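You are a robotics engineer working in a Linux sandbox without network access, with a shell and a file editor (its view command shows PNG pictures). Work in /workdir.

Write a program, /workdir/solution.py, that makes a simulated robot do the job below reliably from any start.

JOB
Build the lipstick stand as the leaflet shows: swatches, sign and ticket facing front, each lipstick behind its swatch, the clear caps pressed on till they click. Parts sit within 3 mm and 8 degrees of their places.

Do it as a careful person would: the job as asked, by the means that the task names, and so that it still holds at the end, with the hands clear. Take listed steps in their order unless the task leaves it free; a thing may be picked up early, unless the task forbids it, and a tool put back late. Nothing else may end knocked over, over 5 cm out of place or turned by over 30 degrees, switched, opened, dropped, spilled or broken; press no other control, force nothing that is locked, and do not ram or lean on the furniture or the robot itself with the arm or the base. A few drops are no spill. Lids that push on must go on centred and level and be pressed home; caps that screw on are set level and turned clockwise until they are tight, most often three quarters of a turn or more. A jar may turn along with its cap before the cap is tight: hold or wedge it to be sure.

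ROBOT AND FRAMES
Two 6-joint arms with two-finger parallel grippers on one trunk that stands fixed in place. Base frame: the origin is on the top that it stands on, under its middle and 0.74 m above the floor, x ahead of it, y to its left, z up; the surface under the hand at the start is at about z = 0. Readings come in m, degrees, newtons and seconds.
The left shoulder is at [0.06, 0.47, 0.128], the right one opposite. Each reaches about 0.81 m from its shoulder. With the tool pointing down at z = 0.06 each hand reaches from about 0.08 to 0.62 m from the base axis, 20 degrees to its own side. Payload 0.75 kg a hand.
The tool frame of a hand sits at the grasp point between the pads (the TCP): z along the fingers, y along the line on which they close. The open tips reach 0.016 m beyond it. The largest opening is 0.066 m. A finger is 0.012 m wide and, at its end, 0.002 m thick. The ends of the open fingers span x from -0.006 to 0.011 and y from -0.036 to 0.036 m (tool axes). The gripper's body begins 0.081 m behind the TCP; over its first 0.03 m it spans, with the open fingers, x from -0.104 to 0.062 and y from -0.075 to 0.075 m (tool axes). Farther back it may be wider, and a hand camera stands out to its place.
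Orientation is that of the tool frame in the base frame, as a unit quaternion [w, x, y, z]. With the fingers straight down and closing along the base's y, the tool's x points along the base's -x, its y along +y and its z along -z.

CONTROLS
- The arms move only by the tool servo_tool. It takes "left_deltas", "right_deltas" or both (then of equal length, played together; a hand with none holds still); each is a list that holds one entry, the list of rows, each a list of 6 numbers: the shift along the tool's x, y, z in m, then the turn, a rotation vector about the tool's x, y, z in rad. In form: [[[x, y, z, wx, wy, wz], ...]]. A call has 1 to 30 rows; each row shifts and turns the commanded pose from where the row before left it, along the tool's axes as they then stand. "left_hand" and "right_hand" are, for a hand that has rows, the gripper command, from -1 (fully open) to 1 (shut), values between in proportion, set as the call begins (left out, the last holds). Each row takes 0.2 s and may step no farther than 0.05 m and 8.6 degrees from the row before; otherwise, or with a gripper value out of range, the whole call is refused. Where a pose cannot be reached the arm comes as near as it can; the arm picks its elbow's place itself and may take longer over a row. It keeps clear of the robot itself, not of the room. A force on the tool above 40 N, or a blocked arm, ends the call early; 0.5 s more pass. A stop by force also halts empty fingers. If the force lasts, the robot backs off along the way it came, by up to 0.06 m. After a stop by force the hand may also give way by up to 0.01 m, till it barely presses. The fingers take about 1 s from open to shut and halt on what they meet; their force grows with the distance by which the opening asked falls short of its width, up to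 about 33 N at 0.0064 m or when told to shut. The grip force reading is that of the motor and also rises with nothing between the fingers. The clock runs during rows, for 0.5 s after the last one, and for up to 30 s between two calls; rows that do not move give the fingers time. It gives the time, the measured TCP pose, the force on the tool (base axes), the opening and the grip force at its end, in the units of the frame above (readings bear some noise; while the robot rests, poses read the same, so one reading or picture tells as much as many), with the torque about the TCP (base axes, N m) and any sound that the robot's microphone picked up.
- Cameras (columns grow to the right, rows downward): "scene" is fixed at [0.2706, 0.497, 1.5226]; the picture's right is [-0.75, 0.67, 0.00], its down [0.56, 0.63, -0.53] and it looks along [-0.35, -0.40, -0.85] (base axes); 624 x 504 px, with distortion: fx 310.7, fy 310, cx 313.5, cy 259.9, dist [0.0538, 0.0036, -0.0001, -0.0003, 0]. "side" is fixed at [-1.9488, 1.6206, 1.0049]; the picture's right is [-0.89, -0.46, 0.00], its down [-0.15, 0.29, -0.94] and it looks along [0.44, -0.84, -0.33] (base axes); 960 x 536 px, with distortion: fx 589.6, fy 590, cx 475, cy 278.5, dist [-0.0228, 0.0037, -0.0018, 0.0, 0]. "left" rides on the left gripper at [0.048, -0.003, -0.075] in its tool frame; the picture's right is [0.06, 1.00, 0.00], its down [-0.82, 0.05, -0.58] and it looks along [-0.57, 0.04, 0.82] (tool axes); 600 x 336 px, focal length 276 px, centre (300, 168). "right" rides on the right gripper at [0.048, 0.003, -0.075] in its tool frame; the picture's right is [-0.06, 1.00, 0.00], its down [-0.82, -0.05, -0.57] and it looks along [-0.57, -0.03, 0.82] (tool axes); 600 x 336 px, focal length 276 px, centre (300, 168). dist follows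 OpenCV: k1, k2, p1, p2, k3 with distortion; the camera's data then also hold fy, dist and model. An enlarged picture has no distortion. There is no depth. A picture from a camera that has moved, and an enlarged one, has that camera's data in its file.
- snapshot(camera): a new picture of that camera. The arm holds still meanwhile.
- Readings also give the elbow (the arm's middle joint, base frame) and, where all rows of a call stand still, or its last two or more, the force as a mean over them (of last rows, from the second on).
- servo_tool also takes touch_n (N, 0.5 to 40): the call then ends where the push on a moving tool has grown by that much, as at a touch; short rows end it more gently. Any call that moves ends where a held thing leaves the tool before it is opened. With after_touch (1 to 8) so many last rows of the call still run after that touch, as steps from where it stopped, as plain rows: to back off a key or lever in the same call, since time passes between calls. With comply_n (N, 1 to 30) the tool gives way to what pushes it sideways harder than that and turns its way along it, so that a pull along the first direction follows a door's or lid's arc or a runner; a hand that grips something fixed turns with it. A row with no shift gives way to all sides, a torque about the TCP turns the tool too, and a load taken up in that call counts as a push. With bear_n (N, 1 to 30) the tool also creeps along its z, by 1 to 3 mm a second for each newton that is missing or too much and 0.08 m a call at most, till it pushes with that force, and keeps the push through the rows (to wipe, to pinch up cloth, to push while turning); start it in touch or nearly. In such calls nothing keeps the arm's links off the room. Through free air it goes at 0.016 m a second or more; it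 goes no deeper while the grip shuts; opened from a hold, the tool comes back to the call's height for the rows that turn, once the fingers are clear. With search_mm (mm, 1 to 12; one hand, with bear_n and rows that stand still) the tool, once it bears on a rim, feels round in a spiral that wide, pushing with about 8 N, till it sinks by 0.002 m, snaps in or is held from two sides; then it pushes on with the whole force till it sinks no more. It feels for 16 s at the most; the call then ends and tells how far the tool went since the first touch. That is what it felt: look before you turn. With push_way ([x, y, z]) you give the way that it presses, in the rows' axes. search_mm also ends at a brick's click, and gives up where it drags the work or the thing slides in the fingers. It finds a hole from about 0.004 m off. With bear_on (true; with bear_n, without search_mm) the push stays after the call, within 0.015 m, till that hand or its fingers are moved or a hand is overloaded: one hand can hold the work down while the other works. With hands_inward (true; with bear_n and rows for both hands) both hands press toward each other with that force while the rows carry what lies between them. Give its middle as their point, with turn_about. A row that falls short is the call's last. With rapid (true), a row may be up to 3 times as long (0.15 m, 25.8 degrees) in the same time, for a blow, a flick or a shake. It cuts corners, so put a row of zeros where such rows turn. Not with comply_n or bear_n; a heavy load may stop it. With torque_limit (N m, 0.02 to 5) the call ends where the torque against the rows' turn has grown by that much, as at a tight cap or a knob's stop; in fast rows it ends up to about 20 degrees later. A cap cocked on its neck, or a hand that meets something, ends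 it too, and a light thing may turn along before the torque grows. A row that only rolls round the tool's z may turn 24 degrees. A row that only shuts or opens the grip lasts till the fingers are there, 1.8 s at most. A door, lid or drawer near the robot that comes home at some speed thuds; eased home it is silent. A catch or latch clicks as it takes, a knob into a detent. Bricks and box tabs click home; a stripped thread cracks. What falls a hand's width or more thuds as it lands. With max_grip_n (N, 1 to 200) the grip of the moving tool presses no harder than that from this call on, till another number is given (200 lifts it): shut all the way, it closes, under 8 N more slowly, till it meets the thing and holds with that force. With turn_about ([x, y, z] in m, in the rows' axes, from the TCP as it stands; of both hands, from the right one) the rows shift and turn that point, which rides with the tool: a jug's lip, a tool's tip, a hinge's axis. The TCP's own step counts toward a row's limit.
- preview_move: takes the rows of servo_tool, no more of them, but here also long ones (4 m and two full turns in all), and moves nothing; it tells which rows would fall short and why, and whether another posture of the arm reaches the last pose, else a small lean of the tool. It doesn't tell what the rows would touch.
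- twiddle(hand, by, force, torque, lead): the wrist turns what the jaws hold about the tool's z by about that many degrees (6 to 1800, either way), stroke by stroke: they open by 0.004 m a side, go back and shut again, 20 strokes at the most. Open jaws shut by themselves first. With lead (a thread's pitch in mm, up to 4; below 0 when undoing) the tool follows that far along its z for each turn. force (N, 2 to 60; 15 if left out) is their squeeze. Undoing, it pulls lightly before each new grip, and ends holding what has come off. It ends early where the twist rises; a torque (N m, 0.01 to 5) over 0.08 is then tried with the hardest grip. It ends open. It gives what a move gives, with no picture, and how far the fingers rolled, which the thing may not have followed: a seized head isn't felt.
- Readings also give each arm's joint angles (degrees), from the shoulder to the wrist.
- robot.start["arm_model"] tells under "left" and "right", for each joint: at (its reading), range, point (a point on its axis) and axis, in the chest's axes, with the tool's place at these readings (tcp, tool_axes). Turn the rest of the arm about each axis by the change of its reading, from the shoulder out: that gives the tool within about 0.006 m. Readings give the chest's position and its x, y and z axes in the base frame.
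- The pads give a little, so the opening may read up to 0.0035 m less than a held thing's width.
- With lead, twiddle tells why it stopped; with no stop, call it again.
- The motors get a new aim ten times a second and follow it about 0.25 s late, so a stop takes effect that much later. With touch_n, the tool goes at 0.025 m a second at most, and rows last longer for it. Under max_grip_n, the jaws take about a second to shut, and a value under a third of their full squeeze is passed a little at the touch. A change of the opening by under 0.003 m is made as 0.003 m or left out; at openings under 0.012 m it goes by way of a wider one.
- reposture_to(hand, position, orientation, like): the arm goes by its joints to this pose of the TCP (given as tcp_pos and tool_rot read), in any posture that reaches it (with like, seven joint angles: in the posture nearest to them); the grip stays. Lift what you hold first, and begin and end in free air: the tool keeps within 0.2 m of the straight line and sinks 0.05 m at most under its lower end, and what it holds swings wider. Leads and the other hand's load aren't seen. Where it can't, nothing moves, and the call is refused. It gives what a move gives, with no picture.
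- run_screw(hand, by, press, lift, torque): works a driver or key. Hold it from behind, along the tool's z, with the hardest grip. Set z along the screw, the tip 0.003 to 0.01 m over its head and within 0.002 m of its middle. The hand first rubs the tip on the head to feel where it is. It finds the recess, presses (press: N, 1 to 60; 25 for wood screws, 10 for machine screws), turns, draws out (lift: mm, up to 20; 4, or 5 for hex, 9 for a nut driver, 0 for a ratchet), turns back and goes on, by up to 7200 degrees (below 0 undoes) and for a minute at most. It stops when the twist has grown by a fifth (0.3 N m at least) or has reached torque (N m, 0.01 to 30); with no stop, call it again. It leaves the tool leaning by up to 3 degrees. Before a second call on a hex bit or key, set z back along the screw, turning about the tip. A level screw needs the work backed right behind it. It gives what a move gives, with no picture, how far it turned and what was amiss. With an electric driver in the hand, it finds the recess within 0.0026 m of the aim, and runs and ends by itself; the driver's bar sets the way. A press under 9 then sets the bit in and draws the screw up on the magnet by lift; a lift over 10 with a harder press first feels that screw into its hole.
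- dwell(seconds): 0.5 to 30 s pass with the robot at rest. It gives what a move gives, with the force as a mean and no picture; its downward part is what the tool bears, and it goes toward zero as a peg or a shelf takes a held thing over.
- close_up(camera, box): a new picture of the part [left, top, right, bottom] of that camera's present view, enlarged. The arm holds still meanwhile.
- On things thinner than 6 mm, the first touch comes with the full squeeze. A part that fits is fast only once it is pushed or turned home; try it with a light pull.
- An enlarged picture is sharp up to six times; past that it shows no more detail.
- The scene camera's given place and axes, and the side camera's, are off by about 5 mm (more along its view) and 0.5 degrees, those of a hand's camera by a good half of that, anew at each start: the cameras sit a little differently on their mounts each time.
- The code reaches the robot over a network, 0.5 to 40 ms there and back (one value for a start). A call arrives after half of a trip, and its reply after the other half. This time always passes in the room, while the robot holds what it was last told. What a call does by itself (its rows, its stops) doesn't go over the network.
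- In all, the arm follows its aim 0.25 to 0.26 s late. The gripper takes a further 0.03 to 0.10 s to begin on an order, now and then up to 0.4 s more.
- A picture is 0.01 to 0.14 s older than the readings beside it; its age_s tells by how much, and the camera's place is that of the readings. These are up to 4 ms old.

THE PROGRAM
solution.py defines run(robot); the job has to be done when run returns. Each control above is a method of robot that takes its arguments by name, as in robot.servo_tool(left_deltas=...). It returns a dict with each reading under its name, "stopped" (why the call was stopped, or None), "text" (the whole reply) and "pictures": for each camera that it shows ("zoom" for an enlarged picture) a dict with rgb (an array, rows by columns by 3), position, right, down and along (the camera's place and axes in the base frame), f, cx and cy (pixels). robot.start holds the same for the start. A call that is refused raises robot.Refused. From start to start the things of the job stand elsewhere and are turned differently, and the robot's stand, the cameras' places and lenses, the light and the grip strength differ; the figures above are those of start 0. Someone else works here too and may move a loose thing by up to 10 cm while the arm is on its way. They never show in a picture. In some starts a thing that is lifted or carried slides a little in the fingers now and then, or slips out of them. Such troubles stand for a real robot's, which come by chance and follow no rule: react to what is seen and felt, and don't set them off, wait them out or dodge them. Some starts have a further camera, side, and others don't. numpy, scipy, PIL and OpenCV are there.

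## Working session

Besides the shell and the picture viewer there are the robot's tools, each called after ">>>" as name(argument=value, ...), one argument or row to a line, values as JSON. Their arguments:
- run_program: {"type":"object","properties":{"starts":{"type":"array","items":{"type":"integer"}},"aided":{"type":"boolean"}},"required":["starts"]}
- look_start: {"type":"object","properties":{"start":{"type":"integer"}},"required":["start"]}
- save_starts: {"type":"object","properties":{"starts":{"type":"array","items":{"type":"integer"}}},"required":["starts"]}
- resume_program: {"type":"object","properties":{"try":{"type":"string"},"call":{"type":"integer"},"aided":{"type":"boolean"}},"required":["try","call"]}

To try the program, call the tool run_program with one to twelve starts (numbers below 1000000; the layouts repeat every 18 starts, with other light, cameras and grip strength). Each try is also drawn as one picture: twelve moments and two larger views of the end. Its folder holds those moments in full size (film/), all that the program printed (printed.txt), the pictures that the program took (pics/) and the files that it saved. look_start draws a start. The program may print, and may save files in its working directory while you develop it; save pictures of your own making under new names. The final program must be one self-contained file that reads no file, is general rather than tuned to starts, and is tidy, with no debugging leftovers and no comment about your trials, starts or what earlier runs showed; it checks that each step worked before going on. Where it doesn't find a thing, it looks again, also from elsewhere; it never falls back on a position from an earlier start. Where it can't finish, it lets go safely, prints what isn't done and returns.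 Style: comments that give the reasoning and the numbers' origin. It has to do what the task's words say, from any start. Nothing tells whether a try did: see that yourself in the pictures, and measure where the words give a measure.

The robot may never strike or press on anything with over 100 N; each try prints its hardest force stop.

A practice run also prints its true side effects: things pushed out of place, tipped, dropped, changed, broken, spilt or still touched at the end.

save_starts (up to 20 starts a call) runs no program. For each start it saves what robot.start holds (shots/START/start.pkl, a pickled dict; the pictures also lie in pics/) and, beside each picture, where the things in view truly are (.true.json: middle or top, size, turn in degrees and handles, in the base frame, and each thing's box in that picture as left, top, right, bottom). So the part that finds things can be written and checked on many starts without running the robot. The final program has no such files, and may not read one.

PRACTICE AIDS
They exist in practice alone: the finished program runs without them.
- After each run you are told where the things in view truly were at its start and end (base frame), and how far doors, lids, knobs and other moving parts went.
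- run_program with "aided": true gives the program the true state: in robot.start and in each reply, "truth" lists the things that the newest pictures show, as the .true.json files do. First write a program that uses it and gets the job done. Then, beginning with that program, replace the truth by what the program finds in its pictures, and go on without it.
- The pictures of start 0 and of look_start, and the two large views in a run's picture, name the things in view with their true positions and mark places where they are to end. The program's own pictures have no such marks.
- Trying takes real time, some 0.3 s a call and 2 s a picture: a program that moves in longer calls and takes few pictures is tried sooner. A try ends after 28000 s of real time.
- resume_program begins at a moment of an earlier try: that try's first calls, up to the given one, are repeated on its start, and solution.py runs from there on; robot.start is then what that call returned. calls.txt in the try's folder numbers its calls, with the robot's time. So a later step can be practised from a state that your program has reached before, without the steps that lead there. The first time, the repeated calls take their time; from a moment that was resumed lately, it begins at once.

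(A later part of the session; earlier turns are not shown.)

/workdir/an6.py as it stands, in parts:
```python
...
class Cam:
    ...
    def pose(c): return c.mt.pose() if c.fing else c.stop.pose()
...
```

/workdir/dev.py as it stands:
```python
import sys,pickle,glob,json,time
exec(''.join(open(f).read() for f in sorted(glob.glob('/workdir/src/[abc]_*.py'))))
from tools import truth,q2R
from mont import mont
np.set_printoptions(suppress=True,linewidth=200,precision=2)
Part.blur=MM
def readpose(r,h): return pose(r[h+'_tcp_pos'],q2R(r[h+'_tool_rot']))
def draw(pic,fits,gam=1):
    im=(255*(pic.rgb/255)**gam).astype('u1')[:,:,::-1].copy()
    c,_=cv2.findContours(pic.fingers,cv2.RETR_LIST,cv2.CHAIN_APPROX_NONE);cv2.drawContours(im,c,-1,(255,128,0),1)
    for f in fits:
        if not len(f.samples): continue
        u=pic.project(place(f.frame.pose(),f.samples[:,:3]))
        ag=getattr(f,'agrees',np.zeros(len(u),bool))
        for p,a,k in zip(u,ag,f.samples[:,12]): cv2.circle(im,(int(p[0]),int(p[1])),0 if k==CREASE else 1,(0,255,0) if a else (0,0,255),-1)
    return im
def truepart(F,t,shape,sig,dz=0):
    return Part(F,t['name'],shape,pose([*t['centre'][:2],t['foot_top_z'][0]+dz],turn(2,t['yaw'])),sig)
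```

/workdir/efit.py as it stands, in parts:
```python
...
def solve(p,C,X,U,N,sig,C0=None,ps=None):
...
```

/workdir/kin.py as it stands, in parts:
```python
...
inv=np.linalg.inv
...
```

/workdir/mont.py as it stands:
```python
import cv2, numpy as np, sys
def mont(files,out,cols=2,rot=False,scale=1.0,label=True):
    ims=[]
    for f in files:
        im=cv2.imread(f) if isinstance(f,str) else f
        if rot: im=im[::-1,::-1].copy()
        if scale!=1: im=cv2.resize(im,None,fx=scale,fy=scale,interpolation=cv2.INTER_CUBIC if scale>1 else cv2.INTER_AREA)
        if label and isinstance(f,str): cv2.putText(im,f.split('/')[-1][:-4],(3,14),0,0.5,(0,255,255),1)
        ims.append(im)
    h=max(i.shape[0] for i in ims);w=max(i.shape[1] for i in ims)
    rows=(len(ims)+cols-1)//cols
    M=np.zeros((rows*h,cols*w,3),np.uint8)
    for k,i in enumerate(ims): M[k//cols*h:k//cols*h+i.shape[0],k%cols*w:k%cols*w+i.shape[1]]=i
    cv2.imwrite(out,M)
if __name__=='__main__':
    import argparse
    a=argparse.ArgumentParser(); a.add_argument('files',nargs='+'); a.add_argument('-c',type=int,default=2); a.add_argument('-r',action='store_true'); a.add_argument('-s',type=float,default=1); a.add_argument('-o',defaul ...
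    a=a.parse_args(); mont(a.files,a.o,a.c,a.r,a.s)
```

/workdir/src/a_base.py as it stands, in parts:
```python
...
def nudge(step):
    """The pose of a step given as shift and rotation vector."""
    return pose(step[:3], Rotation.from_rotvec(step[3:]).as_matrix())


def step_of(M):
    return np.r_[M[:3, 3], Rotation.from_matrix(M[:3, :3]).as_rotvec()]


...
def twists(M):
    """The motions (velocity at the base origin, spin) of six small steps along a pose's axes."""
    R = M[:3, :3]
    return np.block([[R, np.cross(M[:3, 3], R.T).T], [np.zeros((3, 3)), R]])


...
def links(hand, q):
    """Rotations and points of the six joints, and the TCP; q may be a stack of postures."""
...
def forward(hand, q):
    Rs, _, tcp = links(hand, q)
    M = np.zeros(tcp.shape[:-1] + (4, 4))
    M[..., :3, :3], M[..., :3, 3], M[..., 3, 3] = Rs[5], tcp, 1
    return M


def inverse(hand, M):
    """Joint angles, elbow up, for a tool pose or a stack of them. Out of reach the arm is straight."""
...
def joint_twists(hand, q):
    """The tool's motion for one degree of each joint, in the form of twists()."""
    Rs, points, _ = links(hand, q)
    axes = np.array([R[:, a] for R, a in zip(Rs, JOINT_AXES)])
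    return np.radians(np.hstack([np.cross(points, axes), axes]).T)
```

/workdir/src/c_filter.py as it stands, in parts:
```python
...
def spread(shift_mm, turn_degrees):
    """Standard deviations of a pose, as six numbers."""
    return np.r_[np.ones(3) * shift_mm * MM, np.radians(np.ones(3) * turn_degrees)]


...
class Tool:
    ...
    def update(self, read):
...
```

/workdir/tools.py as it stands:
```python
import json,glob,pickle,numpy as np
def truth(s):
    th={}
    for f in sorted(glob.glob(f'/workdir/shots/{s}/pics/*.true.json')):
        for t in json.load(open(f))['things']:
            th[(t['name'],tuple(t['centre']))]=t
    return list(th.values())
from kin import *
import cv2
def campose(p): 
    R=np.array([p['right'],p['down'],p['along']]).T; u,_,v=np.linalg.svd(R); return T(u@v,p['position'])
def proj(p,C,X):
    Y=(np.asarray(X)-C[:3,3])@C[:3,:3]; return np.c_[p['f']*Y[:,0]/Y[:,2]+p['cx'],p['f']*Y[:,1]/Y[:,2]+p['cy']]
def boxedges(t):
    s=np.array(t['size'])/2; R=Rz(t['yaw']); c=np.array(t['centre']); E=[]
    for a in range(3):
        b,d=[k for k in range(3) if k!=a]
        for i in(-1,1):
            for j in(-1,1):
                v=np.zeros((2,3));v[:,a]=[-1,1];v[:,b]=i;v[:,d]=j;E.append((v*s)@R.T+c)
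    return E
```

View /workdir/start0/pics/000_scene.png

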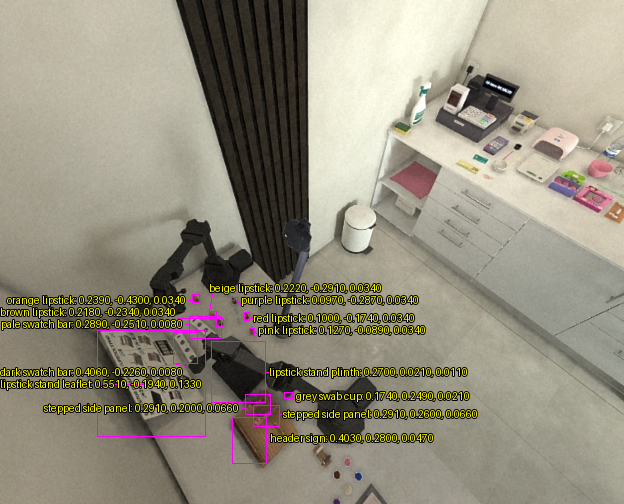

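```bash
cd /workdir && ls runs/* | head -80; ls shots/0 shots/0/pics; cat shots/0/pics/000_scene.true.json | head -c 5000
```

```text
runs/002_start1:
pics

runs/003_start0:
a0.png
a1.png
a2.png
a3.png
a40.png
a41.png
a42.png
a43.png
a5.png
a6.png
a7.png
a8.png
calls.txt
film
film.png
pics
printed.txt
solution.py

runs/004_start0:
b0.png
b00.png
b01.png
b02.png
b03.png
b1.png
b10.png
b11.png
b12.png
b13.png
b2.png
b20.png
b21.png
b22.png
c0.png
c1.png
calls.txt
d0.png
d1.png
d2.png
d3.png
d4.png
film
film.png
pics
printed.txt
solution.py

runs/005_start0:
calls.txt
film
film.png
log.pkl
pics
printed.txt
solution.py

runs/005_start1:
calls.txt
film
film.png
log.pkl
pics
printed.txt
solution.py

runs/006_start0:
calls.txt
film
film.png
log.pkl
pics
printed.txt
solution.py
shots/0:
pics
start.pkl

shots/0/pics:
000_left.json
000_left.png
000_left.true.json
000_right.json
000_right.png
000_right.true.json
000_scene.json
000_scene.png
000_scene.true.json
000_side.json
000_side.png
000_side.true.json
{"time_s": 0.0, "things": [{"name": "lipstick stand plinth", "centre": [0.27, 0.021, 0.011], "size": [0.22, 0.17, 0.022], "yaw": -85.0, "tilt": 0, "foot_top_z": [0.0, 0.022], "box": [211, 341, 265, 402]}, {"name": "stepped side panel", "centre": [0.291, 0.26, 0.066], "size": [0.006, 0.11, 0.124], "yaw": -90.0, "tilt": 0, "foot_top_z": [0.004, 0.128], "box": [253, 405, 279, 426]}, {"name": "stepped side panel", "centre": [0.291, 0.2, 0.066], "size": [0.006, 0.11, 0.124], "yaw": -90.0, "tilt": 0, "foot_top_z": [0.004, 0.128], "box": [245, 394, 270, 414]}, {"name": "pale swatch bar", "centre": [0.289, -0.251, 0.008], "size": [0.2, 0.038, 0.016], "yaw": -79.0, "tilt": 0, "foot_top_z": [0.0, 0.016], "box": [189, 316, 221, 338]}, {"name": "dark swatch bar", "centre": [0.406, -0.226, 0.008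], "size": [0.2, 0.038, 0.016], "yaw": -92.0, "tilt": 0, "foot_top_z": [0.0, 0.016], "box": [173, 332, 197, 363]}, {"name": "header sign", "centre": [0.403, 0.28, 0.047], "size": [0.2, 0.003, 0.085], "yaw": -90.0, "tilt": 2, "foot_top_z": [0.004, 0.089], "box": [232, 417, 266, 463]}, {"name": "white swab cup", "centre": [0.087, 0.207, 0.021], "size": [0.036, 0.036, 0.042], "yaw": -65.0, "tilt": 0, "foot_top_z": [0.0, 0.042]}, {"name": "grey swab cup", "centre": [0.174, 0.249, 0.021], "size": [0.036, 0.036, 0.042], "yaw": -62.0, "tilt": 0, "foot_top_z": [0.0, 0.042], "box": [284, 392, 292, 398]}, {"name": "beige lipstick", "centre": [0.222, -0.291, 0.034], "size": [0.021, 0.021, 0.068], "yaw": -93.0, "tilt": 0, "foot_top_z": [0.0, 0.068], "box": [209, 311, 216, 319]}, {"name": "pink lipstick", "centre": [0.127, -0.089, 0.034], "size": [0.021, 0.021, 0.068], "yaw": -63.0, "tilt": 0, "foot_top_z": [0.0, 0.068], "box": [249, 328, 254, 335]}, {"name": "orange lipstick", "centre": [0.239, -0.43, 0.034], "size": [0.021, 0.021, 0.068], "yaw": -120.0, "tilt": 0, "foot_top_z": [0.0, 0.068], "box": [192, 294, 199, 302]}, {"name": "red lipstick", "centre": [0.1, -0.174, 0.034], "size": [0.021, 0.021, 0.068], "yaw": -66.0, "tilt": 0, "foot_top_z": [0.0, 0.068], "box": [244, 312, 249, 320]}, {"name": "purple lipstick", "centre": [0.097, -0.287, 0.034], "size": [0.021, 0.021, 0.068], "yaw": -126.0, "tilt": 0, "foot_top_z": [0.0, 0.068], "box": [231, 297, 237, 305]}, {"name": "brown lipstick", "centre": [0.218, -0.234, 0.034], "size": [0.021, 0.021, 0.068], "yaw": -88.0, "tilt": 0, "foot_top_z": [0.0, 0.068], "box": [216, 318, 223, 326]}, {"name": "lipstick stand leaflet", "centre": [0.551, -0.194, 0.133], "size": [0.42, 0.193, 0.265], "yaw": -92.0, "tilt": 0, "foot_top_z": [0.0, 0.265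], "box": [97, 330, 205, 436]}]}
```

```bash
cd /workdir && cat > v1.py <<'E'
import pickle,numpy as np
from mont import mont
L=[e for e in pickle.load(open('runs/006_start0/log.pkl','rb')) if e['kind']=='pic' and e['pic']['f']<300 and e['name'] in('rack','plinth','cup','bar')]
print([(e['name'],e['h']) for e in L])
mont([L[i]['pic']['rgb'][:,:,::-1] for i in (0,3,4,5,8,10,11,12,13,14,15,16)],'tmp/m.png',3,True)
E
python v1.py; cat runs/006_start0/printed.txt | head -30; ls runs/003_start0/pics | head
```

```text
[('rack', 'left'), ('rack', 'left'), ('rack', 'left'), ('rack', 'left'), ('rack', 'left'), ('plinth', 'left'), ('plinth', 'left'), ('cup', 'left'), ('plinth', 'right'), ('plinth', 'right'), ('bar', 'right'), ('bar', 'right'), ('bar', 'right'), ('bar', 'right'), ('bar', 'right')]
STOP stopped in row 11 (right hand): the arm was blocked (upper arm on something outside); the commanded pose is now the measured one
left -1 0.066 0.0
right -1 0.066 0.0
left -0.5 0.0499 0.1
right -0.5 0.0499 0.0
left 0 0.0329 0.1
right 0 0.0329 0.0
left 0.5 0.017 0.0
right 0.5 0.017 0.2
left 1 0.0 26.0
right 1 0.0 25.9
000_left.json
000_left.png
000_right.json
000_right.png
000_scene.json
000_scene.png
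000_side.json
000_side.png
003_right.json
003_right.pngTraceback (most recent call last):
  File "/workdir/v1.py", line 5, in <module>
    mont([L[i]['pic']['rgb'][:,:,::-1] for i in (0,3,4,5,8,10,11,12,13,14,15,16)],'tmp/m.png',3,True)
          ~^^^
IndexError: list index out of range
```

View /workdir/tmp/m.png

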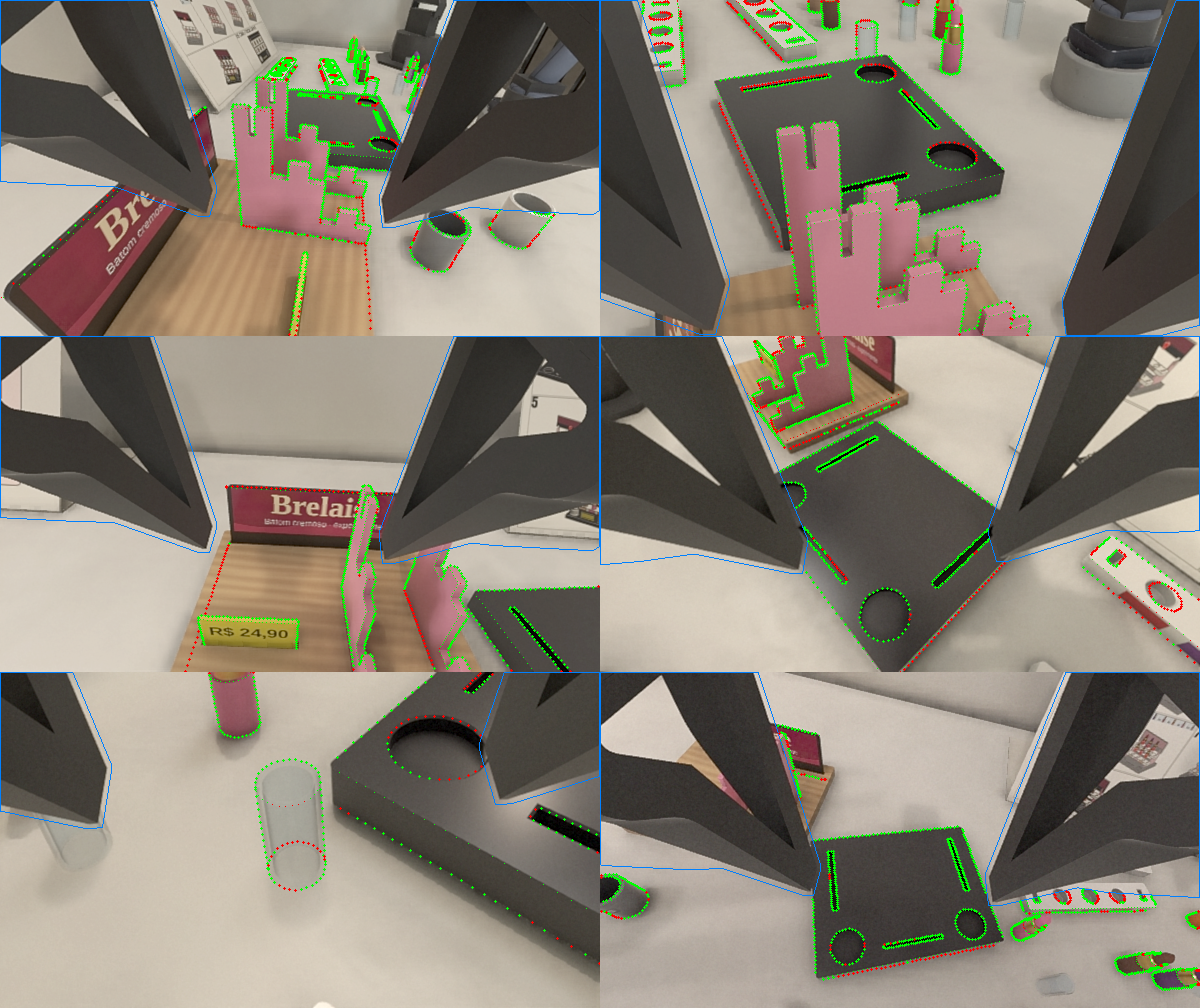

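```bash
cd /workdir && cat > an7.py <<'E'
from dev import *
from scipy.optimize import least_squares
D=pickle.load(open('tmp/an6.pkl','rb'))
groups={}
for d in D:
    if np.sqrt(np.diag(d['C']))[:3].max()<.0015: groups.setdefault((d['s'],d['h']),[]).append(d)
for k,g in groups.items():
    h=k[1];print(k,len(g))
    for d in g:
        T=d['cam']@inv(d['mount']);qt=inverse(h,T);q=d['q']
        qc=inverse(h,d['e']['cmd'][h])
        W=np.linalg.solve(joint_twists(h,q),twists(d['cam']));sd=np.sqrt(np.diag(W@d['C']@W.T))
        print(d['e']['name'][:5].ljust(5),q.round(0),'err',(qt-q).round(2),'cmd-q',(qc-q).round(1),'sd',sd.max().round(2))
E
python an7.py
```

```text
(0, 'left') 31
      [-48.  -1.  94. -13.  83.  32.] err [ 0.2   0.28 -0.71 -0.15  1.17 -5.31] cmd-q [-0.1  1.  -1.1 -0.2  0.3  0.3] sd 0.08
      [-84.   6.  75.  16.  98. -21.] err [ 0.59 -0.12 -0.37 -0.4   0.61 -4.87] cmd-q [ 0.3  0.8 -1.  -0.2  0.4  0.2] sd 0.13
      [-71.   8.  75.   8.  96.  11.] err [ 0.4   0.14 -0.64 -0.27  0.94 -5.06] cmd-q [ 0.4  1.  -1.  -0.1  0.1  0.6] sd 0.17
      [-52.   1.  80.  -3.  97.  38.] err [ 0.18  0.38 -1.01 -0.13  1.38 -5.32] cmd-q [-0.  -0.2 -0.2  0.2  0.5 -0. ] sd 0.13
      [-74.  13.  65.  -0.  95. -82.] err [ 0.37  0.01 -0.46 -0.13  0.86 -5.08] cmd-q [ 0.1  0.7 -0.6 -0.3  0.2  0.1] sd 0.13
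      [-75.  13.  65.  -0.  95. -82.] err [ 0.39  0.02 -0.52 -0.15  0.89 -5.07] cmd-q [ 0.2  0.1  0.2 -0.3 -0.1  0.2] sd 0.14
      [-57.  16.  63. -13. 103. -27.] err [ 0.16  0.09 -0.45 -0.03  0.81 -5.3 ] cmd-q [-0.1  1.  -0.8 -0.3  0.6  0.1] sd 0.13
      [-67.  14.  72.   7.  93.  27.] err [ 0.27  0.22 -0.82 -0.25  1.16 -5.14] cmd-q [ 0.1 -0.6 -0.1 -0.1  0.   0.6] sd 0.18
      [-73.  16.  67.   9.  98.  -2.] err [ 0.34  0.13 -0.63 -0.25  0.89 -5.1 ] cmd-q [ 0.1  1.1 -1.2 -0.1  0.8  0.1] sd 0.17
      [-62.  36.  38.  -9. 118. -28.] err [ 0.18  0.24 -0.81 -0.09  1.03 -5.36] cmd-q [ 0.1  0.9 -0.9 -0.4  0.6 -0.4] sd 0.23
      [-42.  -1.  92. -18.  89.  33.] err [ 0.23  0.4  -0.82 -0.15  1.28 -5.31] cmd-q [ 0.  -0.4 -0.3  0.1  0.3  0.2] sd 0.09
      [-59.  16.  65.  -3. 102.  23.] err [ 0.18  0.32 -0.93 -0.16  1.26 -5.35] cmd-q [-0.2  1.4 -1.5  0.2  0.7 -0.1] sd 0.23
      [-62. -10. 110.   1.  61.  23.] err [ 0.42  0.2  -0.73 -0.52  1.19 -4.8 ] cmd-q [ 0.1 -0.1 -0.1 -0.3  0.1  0.3] sd 0.14
      [-75.   4.  93.   9.  77. -27.] err [ 0.33 -0.03 -0.34 -0.23  0.64 -5.  ] cmd-q [ 0.1  0.8 -0.8 -0.5  0.3  0.5] sd 0.09
      [-70.  20.  55.  -7. 102. -78.] err [ 0.35 -0.02 -0.43 -0.11  0.83 -5.11] cmd-q [ 0.4  0.8 -0.9 -0.6  0.4  0.3] sd 0.22
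      [-67.  20.  52.  -0. 117.  -7.] err [ 0.43  0.27 -0.82 -0.3   1.01 -5.17] cmd-q [ 0.3 -0.7 -0.  -0.2  0.3  0.3] sd 0.2
      [-50.  -2.  88. -11.  88.  22.] err [ 0.11  0.21 -0.66 -0.08  1.08 -5.42] cmd-q [ 0.1 -0.3 -0.1 -0.1  0.2  0.5] sd 0.1
      [-64.   7.  71.  -4. 103. -13.] err [ 0.16  0.14 -0.52 -0.05  0.83 -5.31] cmd-q [ 0.   1.  -1.3 -0.3  0.8  0.1] sd 0.12
      [-70.  -7.  99.  11.  78.  21.] err [ 0.4   0.21 -0.72 -0.39  1.   -4.93] cmd-q [ 0.3 -0.2 -0.  -0.4 -0.   0.8] sd 0.14
      [-58.  -5.  97. -10.  80.  -6.] err [ 0.16  0.17 -0.55 -0.07  0.93 -5.23] cmd-q [ 0.5  1.1 -0.2 -0.5  0.1  0.3] sd 0.1
      [-82.  25.  60.  15. 101. -51.] err [ 0.36 -0.18 -0.27 -0.18  0.61 -5.05] cmd-q [ 0.5  0.   0.3 -0.4 -0.3  0.2] sd 0.14
      [-58.  -7.  98.   1.  79.  32.] err [ 0.28  0.21 -0.66 -0.24  1.12 -5.15] cmd-q [ 0.5 -0.  -0.2 -0.5  0.2  0.5] sd 0.1
      [-72.  38.  38.  13. 119.  18.] err [ 0.23  0.48 -1.38 -0.15  1.38 -5.18] cmd-q [ 0.   0.5 -0.2 -0.1  0.1  0.1] sd 0.46
rack  [-12. -20. 129. -21.  68.  85.] err [-0.1   0.36 -0.53  0.16  0.91 -5.45] cmd-q [-0.5 -0.1  0.   0.3  0.  -0.8] sd 0.05
rack  [-35. -33. 131.  -5.  70.  21.] err [ 0.13  0.25 -0.41 -0.    0.72 -5.18] cmd-q [-0.2  0.3 -0.9  0.1  0.6 -0.1] sd 0.11
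rack  [-15.  -7. 107. -13.  83. 105.] err [-0.09  0.33 -0.64  0.22  1.1  -5.51] cmd-q [-0.3  0.9 -0.9  0.4  0.2 -0.4] sd 0.06
rack  [-58. -22. 118.   6.  80. -59.] err [ 0.17  0.21 -0.51  0.11  0.77 -5.24] cmd-q [ 0.3  1.2 -1.3 -0.4  0.6  0.4] sd 0.17
rack  [-54. -32. 134.  18.  64. -52.] err [ 0.22  0.09 -0.34  0.02  0.58 -5.11] cmd-q [ 0.   0.1  0.1 -0.4  0.1  0.4] sd 0.23
plint [-78.   3.  94.   7.  77. -44.] err [ 0.42 -0.04 -0.4  -0.26  0.72 -4.9 ] cmd-q [ 0.6  0.7 -1.1 -1.2  0.2  1. ] sd 0.06
plint [-65.   6.  94.   1.  77. -13.] err [ 0.37  0.1  -0.51 -0.31  0.88 -4.97] cmd-q [ 0.2  1.3 -1.  -0.7  0.6  0.4] sd 0.08
cup   [-60. -17. 128.   1.  68. -60.] err [ 0.04 -0.52  0.33  0.26 -0.01 -5.11] cmd-q [ 0.2  1.2 -0.1 -0.5 -0.   0.2] sd 0.17
(0, 'right') 29
      [ 60.  19.  63.   2. 102. -23.] err [ 0.67 -0.13  0.22 -0.66 -0.66  7.76] cmd-q [-0.2  0.  -0.3  0.3 -0.1 -0.4] sd 0.26
      [75. 20. 64. -2. 94. 45.] err [ 0.61  0.29 -0.39 -0.74 -0.31  7.73] cmd-q [-0.1  0.4 -0.9  0.3  0.2  0. ] sd 0.19
      [ 78.  37.  33.  -5. 116.  48.] err [ 0.54 -0.23  0.63 -0.61 -0.86  7.67] cmd-q [-0.2  0.1 -0.7  0.5  0.6  0.4] sd 0.4
      [ 80.  31.  43.  -9. 111.  40.] err [ 0.51 -0.05  0.21 -0.57 -0.6   7.66] cmd-q [-0.2 -1.6  0.4  0.6 -0.3 -0.3] sd 0.3
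      [71. 17. 66. -0. 99. 22.] err [ 0.66 -0.07  0.24 -0.71 -0.75  7.72] cmd-q [-0.5 -1.4  0.5  0.7 -0.4 -0.8] sd 0.2
      [71. 16. 68. -0. 98. 22.] err [ 0.73 -0.01  0.16 -0.75 -0.72  7.82] cmd-q [-0.3 -1.4  0.8  0.6 -0.6 -0.6] sd 0.2
      [ 66.   4.  81.  -1.  88. -10.] err [ 0.42  0.26 -0.49 -0.46 -0.15  7.5 ] cmd-q [-0.5 -0.9  0.1  0.7 -0.2 -0.6] sd 0.24
      [69. 14. 72. 11. 81. 88.] err [ 0.64  0.02  0.06 -0.81 -0.64  7.6 ] cmd-q [-0.1  0.2 -0.4  0.5 -0.2  0. ] sd 0.16
      [ 77.  22.  59.  -7. 104.  28.] err [ 0.55  0.02  0.05 -0.61 -0.57  7.69] cmd-q [-0.1 -0.4  0.4  0.1 -0.3 -0.4] sd 0.21
      [77. -1. 97. -2. 68. 58.] err [ 0.85  0.5  -0.69 -1.   -0.06  8.07] cmd-q [-0.2 -1.2  0.4  0.5 -0.2 -0.4] sd 0.13
      [72. 15. 74. -4. 89. 16.] err [ 0.6   0.17 -0.19 -0.67 -0.46  7.7 ] cmd-q [-0.1  0.1 -0.5 -0.1  0.2 -0.4] sd 0.2
      [ 81.  10.  68. -14. 105.   3.] err [ 0.69  0.26 -0.29 -0.64 -0.3   7.85] cmd-q [-0.1 -1.3 -0.1  0.1 -0.1 -0.1] sd 0.25
      [74. 21. 64.  4. 83. 98.] err [ 0.64  0.01  0.12 -0.84 -0.63  7.68] cmd-q [-0.4  0.1  0.1  0.6 -0.2 -0.3] sd 0.17
      [72. -1. 89.  0. 81. 30.] err [ 0.68  0.28 -0.43 -0.73 -0.29  7.81] cmd-q [-0.3 -1.   0.2  0.4 -0.  -0.6] sd 0.13
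      [68. -1. 94.  0. 77.  4.] err [ 0.44  0.42 -0.74 -0.46  0.02  7.51] cmd-q [-0.3 -1.   0.3  0.3 -0.1 -0.7] sd 0.15
      [65.  8. 84.  6. 80. 19.] err [ 0.68  0.16 -0.28 -0.78 -0.38  7.82] cmd-q [-0.1  0.1 -0.3  0.4  0.1  0.2] sd 0.13
      [ 78.  44.  27.  -9. 117.  46.] err [ 0.37 -0.16  0.33 -0.39 -0.62  7.6 ] cmd-q [-0.1 -0.7  1.1  0.4 -0.6  0.5] sd 0.62
      [ 58.  25.  44.   9. 114.  -0.] err [ 0.52 -0.81  1.47 -0.69 -1.35  7.36] cmd-q [ 0.1 -1.9  0.7  0.3 -0.2 -0.2] sd 0.38
      [ 71.  29.  48.  -4. 110.   5.] err [ 0.51 -0.14  0.27 -0.51 -0.64  7.61] cmd-q [-0.2 -0.1  0.6  0.1 -0.2  0. ] sd 0.37
      [ 72.  38.  30.  -5. 119.  14.] err [ 0.56 -1.1   2.24 -0.6  -1.75  7.74] cmd-q [-0.2 -0.3  0.3  0.5 -0.2  0.2] sd 0.62
      [ 79.  26.  54.  -6. 101.  54.] err [ 0.59 -0.01  0.14 -0.73 -0.62  7.7 ] cmd-q [-0.2 -1.5  0.6  0.4 -0.5  0. ] sd 0.23
      [74. 20. 70. -2. 89. 43.] err [ 0.53  0.39 -0.54 -0.62 -0.2   7.69] cmd-q [ 0.  -1.4  0.1  0.4 -0.1 -0.2] sd 0.18
      [77. 15. 77. -3. 79. 69.] err [ 0.61  0.41 -0.59 -0.73 -0.15  7.76] cmd-q [-0.1 -1.4  0.5  0.4 -0.4  0.1] sd 0.14
plint [68. 12. 86. -0. 81.  5.] err [ 0.45  0.4  -0.65 -0.45 -0.09  7.51] cmd-q [-0.5  0.3 -0.4  0.3 -0.6 -0.4] sd 0.11
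plint [ 60.  11.  92.   1.  75. -21.] err [ 0.59  0.24 -0.28 -0.59 -0.44  7.61] cmd-q [-0.3 -1.3  0.8  0.5 -1.   0. ] sd 0.13
bar   [ 49.  -6. 114.   2.  74.  71.] err [ 0.48 -0.89  0.72 -0.34 -0.97  7.1 ] cmd-q [-0.9 -0.9  0.7  0.5 -0.3 -0.2] sd 0.13
bar   [ 37.  -9. 118.   2.  70. -61.] err [ 0.62 -0.06 -0.02 -0.51 -0.38  7.64] cmd-q [-0.3 -0.7  0.6  0.  -0.3  0.1] sd 0.08
bar   [  29.   -6.  119.   16.   76. -124.] err [ 1.28 -0.68  0.29 -0.68 -0.86  8.04] cmd-q [-0.5 -0.6  0.6  0.2  0.1 -0.3] sd 0.11
bar   [  46.    7.  105.   21.   73. -108.] err [ 0.72  0.08 -0.17 -0.57 -0.55  7.56] cmd-q [-0.3  0.  -0.1  0.9 -0.5 -0.1] sd 0.07
(1, 'left') 23
      [-84.  40.  34.  11. 108. -85.] err [ 0.8  -1.73  2.54 -3.74 -1.9   0.12] cmd-q [ 0.2 -0.1 -0.9 -0.5  0.  -0.2] sd 0.37
      [-51.  11.  81. -12.  85.  28.] err [ 0.92 -1.12  0.98 -3.67 -0.87  0.43] cmd-q [ 0.3 -0.7 -0.3 -0.7  0.5  0.6] sd 0.08
      [-82.  19.  59.  17. 102. -17.] err [ 0.68 -1.04  1.2  -3.7  -1.06  0.16] cmd-q [ 0.1  0.2 -1.2 -0.6  0.7 -0.2] sd 0.15
      [-76.  -3.  93.   5.  73. -45.] err [ 0.54 -0.79  0.43 -3.4  -0.64  0.17] cmd-q [ 0.7 -1.2  0.  -1.4 -0.2  0.8] sd 0.12
      [-71.  21.  58.   9. 101.  12.] err [ 0.78 -1.12  1.21 -3.69 -0.95  0.27] cmd-q [ 0.6  0.1 -0.8 -0.6  0.3  0.5] sd 0.19
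      [-71.  22.  57.   9. 102.  12.] err [ 0.76 -1.12  1.19 -3.68 -0.93  0.25] cmd-q [ 0.2 -0.8  0.1 -0.7 -0.1 -0.1] sd 0.19
      [-55.  12.  65.  -2. 101.  35.] err [ 0.84 -1.15  1.1  -3.66 -0.92  0.37] cmd-q [ 0.4 -1.2  0.3 -0.8  0.2  0.6] sd 0.19
      [-74.  28.  43.   0. 102. -82.] err [ 0.85 -1.25  1.47 -3.66 -1.32  0.35] cmd-q [ 0.5 -0.2 -0.8 -0.9  0.4  0.2] sd 0.27
      [-59.  31.  39. -13. 112. -31.] err [ 0.98 -1.82  2.61 -3.67 -1.93  0.72] cmd-q [ 0.4  0.5 -1.5 -1.1  0.7  0.1] sd 0.26
      [-68.  28.  52.   8. 100.  27.] err [ 0.91 -1.31  1.69 -3.76 -1.26  0.34] cmd-q [ 0.2 -1.8  0.4 -0.5 -0.1  0.8] sd 0.18
      [-73.  32.  43.  10. 107.  -1.] err [ 0.81 -1.42  1.9  -3.78 -1.39  0.21] cmd-q [ 0.4 -0.5 -0.1 -0.7  0.2 -0. ] sd 0.23
      [-46.   9.  80. -17.  90.  29.] err [ 0.94 -1.25  1.04 -3.65 -0.86  0.42] cmd-q [ 0.3 -1.   0.3 -0.9  0.2  0.6] sd 0.08
      [-61.  32.  40.  -2. 111.  21.] err [ 0.89 -1.71  2.34 -3.72 -1.56  0.41] cmd-q [ 0.3 -0.3  0.2 -0.8 -0.1  0.3] sd 0.3
      [-64.   0.  99.   2.  63.  21.] err [ 0.65 -0.99  0.7  -3.41 -0.65  0.12] cmd-q [ 0.5 -0.8  0.1 -1.1 -0.4  0.8] sd 0.11
      [-75.  15.  78.   9.  81. -26.] err [ 0.75 -0.96  0.89 -3.68 -0.91  0.29] cmd-q [ 0.4 -0.5 -0.2 -1.  -0.1  0.1] sd 0.09
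      [-54.   8.  76. -10.  90.  18.] err [ 0.84 -1.13  0.91 -3.64 -0.82  0.33] cmd-q [ 0.5 -0.9 -0.8 -1.2  0.4  0.9] sd 0.1
      [-65.  20.  53.  -3. 109. -14.] err [ 0.75 -1.17  1.26 -3.66 -1.15  0.28] cmd-q [ 0.4  0.6 -1.7 -0.9  0.8 -0.1] sd 0.15
      [-70.   5.  87.  12.  80.  21.] err [ 0.61 -0.89  0.76 -3.54 -0.7   0.13] cmd-q [ 0.4 -1.5  0.3 -0.9 -0.3  0.8] sd 0.1
      [-60.   6.  85.  -9.  82.  -8.] err [ 0.78 -1.    0.74 -3.62 -0.82  0.28] cmd-q [ 0.4  0.   0.2 -1.  -0.3  0.3] sd 0.1
      [-53.  -7. 104.  -8.  65.  39.] err [ 0.86 -1.09  0.68 -3.58 -0.58  0.31] cmd-q [ 0.4 -0.9  0.3 -1.  -0.3  0.8] sd 0.1
      [-81.  42.  32.  17. 112. -46.] err [ 0.96 -1.98  3.03 -4.1  -2.05  0.01] cmd-q [ 0.2 -0.3 -0.7 -1.   0.2 -0.2] sd 0.33
      [-60.   3.  86.   2.  81.  30.] err [ 0.83 -0.99  0.78 -3.67 -0.73  0.33] cmd-q [ 0.8 -0.9 -0.  -1.3 -0.1  1.1] sd 0.12
      [-86.  14.  77.  16.  78. -97.] err [ 0.67 -0.87  0.78 -3.5  -0.91  0.2 ] cmd-q [ 0.3 -0.3 -0.7 -0.7 -0.1  0.1] sd 0.13
(1, 'right') 23
      [ 55.  12.  73.   2.  99. -29.] err [-2.17 -0.61  0.95  4.63  0.56 -2.76] cmd-q [-0.  -0.2  0.   0.5 -0.4 -0.3] sd 0.19
      [71. 12. 77. -2. 90. 41.] err [-2.16 -1.17  1.86  4.66 -0.17 -2.77] cmd-q [-0.3 -0.4 -0.4  0.6  0.   0.2] sd 0.11
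      [ 75.  23.  58.  -5. 106.  45.] err [-1.99 -1.52  2.53  4.49 -0.54 -2.54] cmd-q [-0.4  0.2 -1.2  0.8  0.5 -0.1] sd 0.16
      [ 77.  19.  63.  -9. 103.  37.] err [-2.05 -1.44  2.35  4.58 -0.41 -2.54] cmd-q [-0.2 -1.5  0.   0.6 -0.3 -0.2] sd 0.15
      [ 77.  39.  35.  -5. 112.  90.] err [-1.82 -2.88  5.27  4.27 -2.11 -2.43] cmd-q [-0.3  0.4 -1.8  1.1  0.8  0.3] sd 0.37
      [ 77.  40.  36.  -5. 111.  90.] err [-1.78 -2.66  5.01  4.18 -1.98 -2.41] cmd-q [-0.3 -2.3  1.2  0.9 -0.7  0.5] sd 0.36
      [67.  8. 78. -1. 95. 17.] err [-2.21 -0.9   1.47  4.69  0.15 -2.77] cmd-q [-0.3 -1.3  0.1  0.9  0.2 -0.5] sd 0.12
      [ 60.  -3.  89.  -1.  87. -16.] err [-2.4  -0.64  1.01  4.86  0.48 -3.  ] cmd-q [-0.6 -1.1  0.6  1.1 -0.5 -0.7] sd 0.15
      [64.  6. 83. 12. 78. 82.] err [-2.19 -1.01  1.62  4.82 -0.01 -2.97] cmd-q [-0.2 -0.  -0.3  0.8 -0.1  0. ] sd 0.15
      [74. 12. 74. -7. 99. 24.] err [-2.08 -1.24  2.01  4.55 -0.19 -2.57] cmd-q [-0.1 -0.6  0.2  0.5 -0.1 -0.4] sd 0.13
      [ 71. -10. 106.  -0.  67.  51.] err [-2.26 -0.88  1.24  4.85  0.29 -2.95] cmd-q [-0.2 -1.1  0.2  0.6 -0.1  0.1] sd 0.15
      [ 79.  32.  48.  -8. 106.  80.] err [-1.87 -2.16  3.87  4.31 -1.39 -2.35] cmd-q [ 0.1 -0.3 -0.2  0.4 -0.2  0.3] sd 0.2
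      [67.  8. 84. -4. 86. 12.] err [-2.17 -0.89  1.46  4.68  0.1  -2.73] cmd-q [-0.1 -1.3  0.3  0.6 -0.2 -0.4] sd 0.11
      [ 76.   0.  81. -14. 101.  -1.] err [-2.01 -1.19  1.8   4.49  0.03 -2.51] cmd-q [ 0.3 -0.9 -0.9  0.2  0.3  0.1] sd 0.15
      [69. 13. 77.  5. 79. 93.] err [-2.1  -1.2   1.94  4.67 -0.25 -2.84] cmd-q [-0.1 -0.5  1.   0.6 -0.7  0.2] sd 0.16
      [67. -9. 98.  1. 80. 24.] err [-2.41 -0.9   1.38  4.9   0.19 -3.08] cmd-q [-0.4 -0.9 -0.2  0.6  0.4 -0.5] sd 0.11
      [ 61.  -9. 102.   1.  77.  -3.] err [-2.42 -0.74  1.12  4.88  0.38 -3.09] cmd-q [-0.1 -0.1  0.2  0.2 -0.2 -0.2] sd 0.11
      [59.  1. 93.  7. 78. 13.] err [-2.35 -0.73  1.15  4.92  0.4  -3.06] cmd-q [ 0.1 -0.1 -0.3  0.4  0.1  0.4] sd 0.1
      [ 75.  28.  55.  -9. 104.  45.] err [-2.03 -1.65  2.83  4.58 -0.74 -2.53] cmd-q [-0.2 -1.   1.3  0.3 -0.8  0.3] sd 0.16
      [ 66.  22.  51.   8. 104.  89.] err [-1.97 -1.69  2.84  4.46 -0.76 -2.9 ] cmd-q [-0.3 -2.   0.2  0.7 -0.8  0. ] sd 0.29
      [ 53.  17.  57.   9. 110.  -7.] err [-2.31 -0.74  1.22  4.75  0.43 -2.97] cmd-q [-0.1 -1.9  1.2  0.3 -0.3 -0.2] sd 0.25
      [ 88.  22.  68. -20.  92.  98.] err [-1.78 -1.74  3.07  4.18 -1.   -2.05] cmd-q [-0.2 -0.3 -1.1  0.5  0.7 -0.1] sd 0.13
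      [ 67.  19.  66.  -5. 104.   1.] err [-2.07 -1.12  1.87  4.52 -0.11 -2.59] cmd-q [-0.3 -0.5 -0.1  0.6 -0.1 -0.2] sd 0.15
```

```bash
cd /workdir && cat > an7.py <<'E'
from dev import *
from scipy.optimize import least_squares
D=pickle.load(open('tmp/an6.pkl','rb'))
groups={}
for d in D:
    if np.sqrt(np.diag(d['C']))[:3].max()<.0012: groups.setdefault((d['s'],d['h']),[]).append(d)
def grav(h,q):
    Rs,P,tcp=links(h,q);ax=[R[:,a] for R,a in zip(Rs,JOINT_AXES)]
    ms=[(1,(P[1]+P[2])/2,.8),(2,P[2]*.6+P[3]*.4,.75),(4,P[3]*.6+tcp*.4,.75)]
    return np.array([sum(np.cross(c-P[j],[0,0,-9.8*m])@ax[j] for l,c,m in ms if l>=j) for j in range(6)])
def model(x,d,use):
    h=d['h'];q=d['q'];qc=inverse(h,d['e']['cmd'][h])
    qq=q+x['dq']+x['g']*grav(h,q)+x['b']*np.tanh((qc-q-d['mean'])/.2)+x['sc']*(q-d['qm'])/100
    S=pose(SHOULDER[h])
    return S@nudge(x['base']*[1e-3,1e-3,1e-3,.01745,.01745,.01745])@inv(S)@forward(h,qq)@d['mount']@nudge(x['mt']*[1e-3,1e-3,1e-3,.01745,.01745,.01745])
sig=dict(dq=np.ones(6)*4,mt=np.array([3,3,3,.2,.2,.2]),base=np.array([3,3,3,.5,.5,.5]),g=np.ones(6)*.5,b=np.ones(6)*.3,sc=np.ones(6))
for k,g in groups.items():
    h=k[1];print(k,len(g))
    mean=np.mean([inverse(h,d['e']['cmd'][h])-d['q'] for d in g],0);qm=np.mean([d['q'] for d in g],0)
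    for d in g: d['mean']=mean;d['qm']=qm
    for use in (['dq','mt'],['dq','mt','base'],['dq','mt','g'],['dq','mt','b'],['dq','mt','sc'],['dq','mt','base','g','b','sc']):
        def un(v):
            x={n:np.zeros(6) for n in sig};x.update({n:v[6*i:6*i+6] for i,n in enumerate(use)});return x
        def res(v,raw=False):
            x=un(v);r=[]
            for d in g:
                e=step_of(inv(d['cam'])@model(x,d,use))
                if raw:
                    o=inv(d['mount']);r.append(step_of(inv(d['cam']@o)@model(x,d,use)@o)*([1000]*3+[57.3]*3))
                else: r.append(np.linalg.cholesky(inv(d['C']+np.diag(spread(.1,.03)**2))).T@e)
            return np.array(r) if raw else np.r_[np.concatenate(r),np.concatenate([x[n]/sig[n] for n in use])]
        s=least_squares(res,np.zeros(6*len(use)))
        print('  ',use,'chi',round(np.sqrt(2*s.cost/len(g)/6),2),'rms',res(s.x,True).std(0),' | '.join(str(un(s.x)[n]) for n in use if len(use)<4 and (n==use[-1] or len(use)==2)))
E
python an7.py
```

```text
(0, 'left') 31
   ['dq', 'mt'] chi 1.62 rms [0.33 0.53 0.45 0.14 0.11 0.07] [ 0.06 -0.02 -0.29  0.12  0.8  -5.34] | [ 0.41  0.8   0.3   0.04 -0.19 -0.15]
   ['dq', 'mt', 'base'] chi 1.04 rms [0.24 0.37 0.39 0.1  0.11 0.06] [ 1.06 -0.53  0.46  0.22  0.39 -0.  ]
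   ['dq', 'mt', 'g'] chi 1.44 rms [0.32 0.51 0.34 0.13 0.12 0.07] [ 0.   -0.03 -0.17  0.23  0.16  0.  ]
   ['dq', 'mt', 'b'] chi 1.59 rms [0.32 0.52 0.46 0.14 0.11 0.07] [ 0.01  0.01  0.01  0.04  0.02 -0.  ]
   ['dq', 'mt', 'sc'] chi 1.39 rms [0.31 0.48 0.36 0.13 0.12 0.06] [-0.19 -0.18  0.09 -0.31  0.23 -0.1 ]
   ['dq', 'mt', 'base', 'g', 'b', 'sc'] chi 0.98 rms [0.23 0.35 0.35 0.1  0.11 0.05] 
(0, 'right') 29
   ['dq', 'mt'] chi 2.14 rms [0.74 0.79 0.47 0.2  0.15 0.1 ] [ 0.56  0.12 -0.48 -0.58 -0.04  7.59] | [ 0.14 -0.76  1.64 -0.07  0.    0.03]
   ['dq', 'mt', 'base'] chi 1.4 rms [0.49 0.47 0.36 0.16 0.13 0.09] [-5.36  1.66 -1.73 -0.12 -0.06 -0.  ]
   ['dq', 'mt', 'g'] chi 2.06 rms [0.73 0.79 0.36 0.18 0.14 0.09] [-0.    0.03  0.07  0.34  0.08  0.  ]
   ['dq', 'mt', 'b'] chi 2.04 rms [0.7  0.82 0.47 0.2  0.16 0.09] [-0.06  0.01  0.02 -0.05  0.02 -0.03]
   ['dq', 'mt', 'sc'] chi 1.89 rms [0.69 0.83 0.42 0.21 0.14 0.06] [-0.62  0.36  0.21 -0.71  0.   -0.06]
   ['dq', 'mt', 'base', 'g', 'b', 'sc'] chi 1.27 rms [0.48 0.47 0.33 0.14 0.11 0.07] 
(1, 'left') 23
   ['dq', 'mt'] chi 2.43 rms [0.39 0.96 0.75 0.14 0.08 0.06] [ 0.94 -0.64  0.36 -3.7  -0.58  0.45] | [-0.37 -1.44 -0.74 -0.1  -0.08 -0.05]
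   ['dq', 'mt', 'base'] chi 0.88 rms [0.18 0.24 0.26 0.06 0.04 0.04] [-4.69  3.38  2.5   0.05 -0.08  0.02]
   ['dq', 'mt', 'g'] chi 1.83 rms [0.4  0.73 0.37 0.12 0.09 0.07] [-0.    0.06 -0.32  0.72  0.43  0.  ]
   ['dq', 'mt', 'b'] chi 2.26 rms [0.4  0.88 0.67 0.13 0.08 0.05] [-0.01  0.03 -0.03 -0.05 -0.04  0.01]
   ['dq', 'mt', 'sc'] chi 1.46 rms [0.41 0.51 0.3  0.09 0.07 0.06] [ 1.32  0.4  -0.43 -0.2  -0.79  0.18]
   ['dq', 'mt', 'base', 'g', 'b', 'sc'] chi 0.83 rms [0.17 0.24 0.24 0.06 0.05 0.04] 
(1, 'right') 23
   ['dq', 'mt'] chi 2.1 rms [0.64 0.69 0.86 0.13 0.14 0.04] [-2.02 -0.74  0.75  4.49  0.74 -2.62] | [-1.83 -2.02  1.95 -0.05  0.26  0.18]
   ['dq', 'mt', 'base'] chi 0.76 rms [0.16 0.28 0.18 0.05 0.04 0.03] [ 5.09 -5.42 -0.45  0.5  -0.62 -0.02]
   ['dq', 'mt', 'g'] chi 1.76 rms [0.63 0.64 0.57 0.12 0.16 0.05] [0.   0.07 0.16 0.24 0.1  0.  ]
   ['dq', 'mt', 'b'] chi 2.09 rms [0.63 0.69 0.86 0.13 0.14 0.04] [-0.01  0.    0.   -0.02  0.01 -0.  ]
   ['dq', 'mt', 'sc'] chi 1.62 rms [0.56 0.53 0.5  0.11 0.13 0.06] [ 1.18  1.02  0.41  0.16 -0.25  0.13]
   ['dq', 'mt', 'base', 'g', 'b', 'sc'] chi 0.7 rms [0.17 0.26 0.18 0.04 0.04 0.03] 
```

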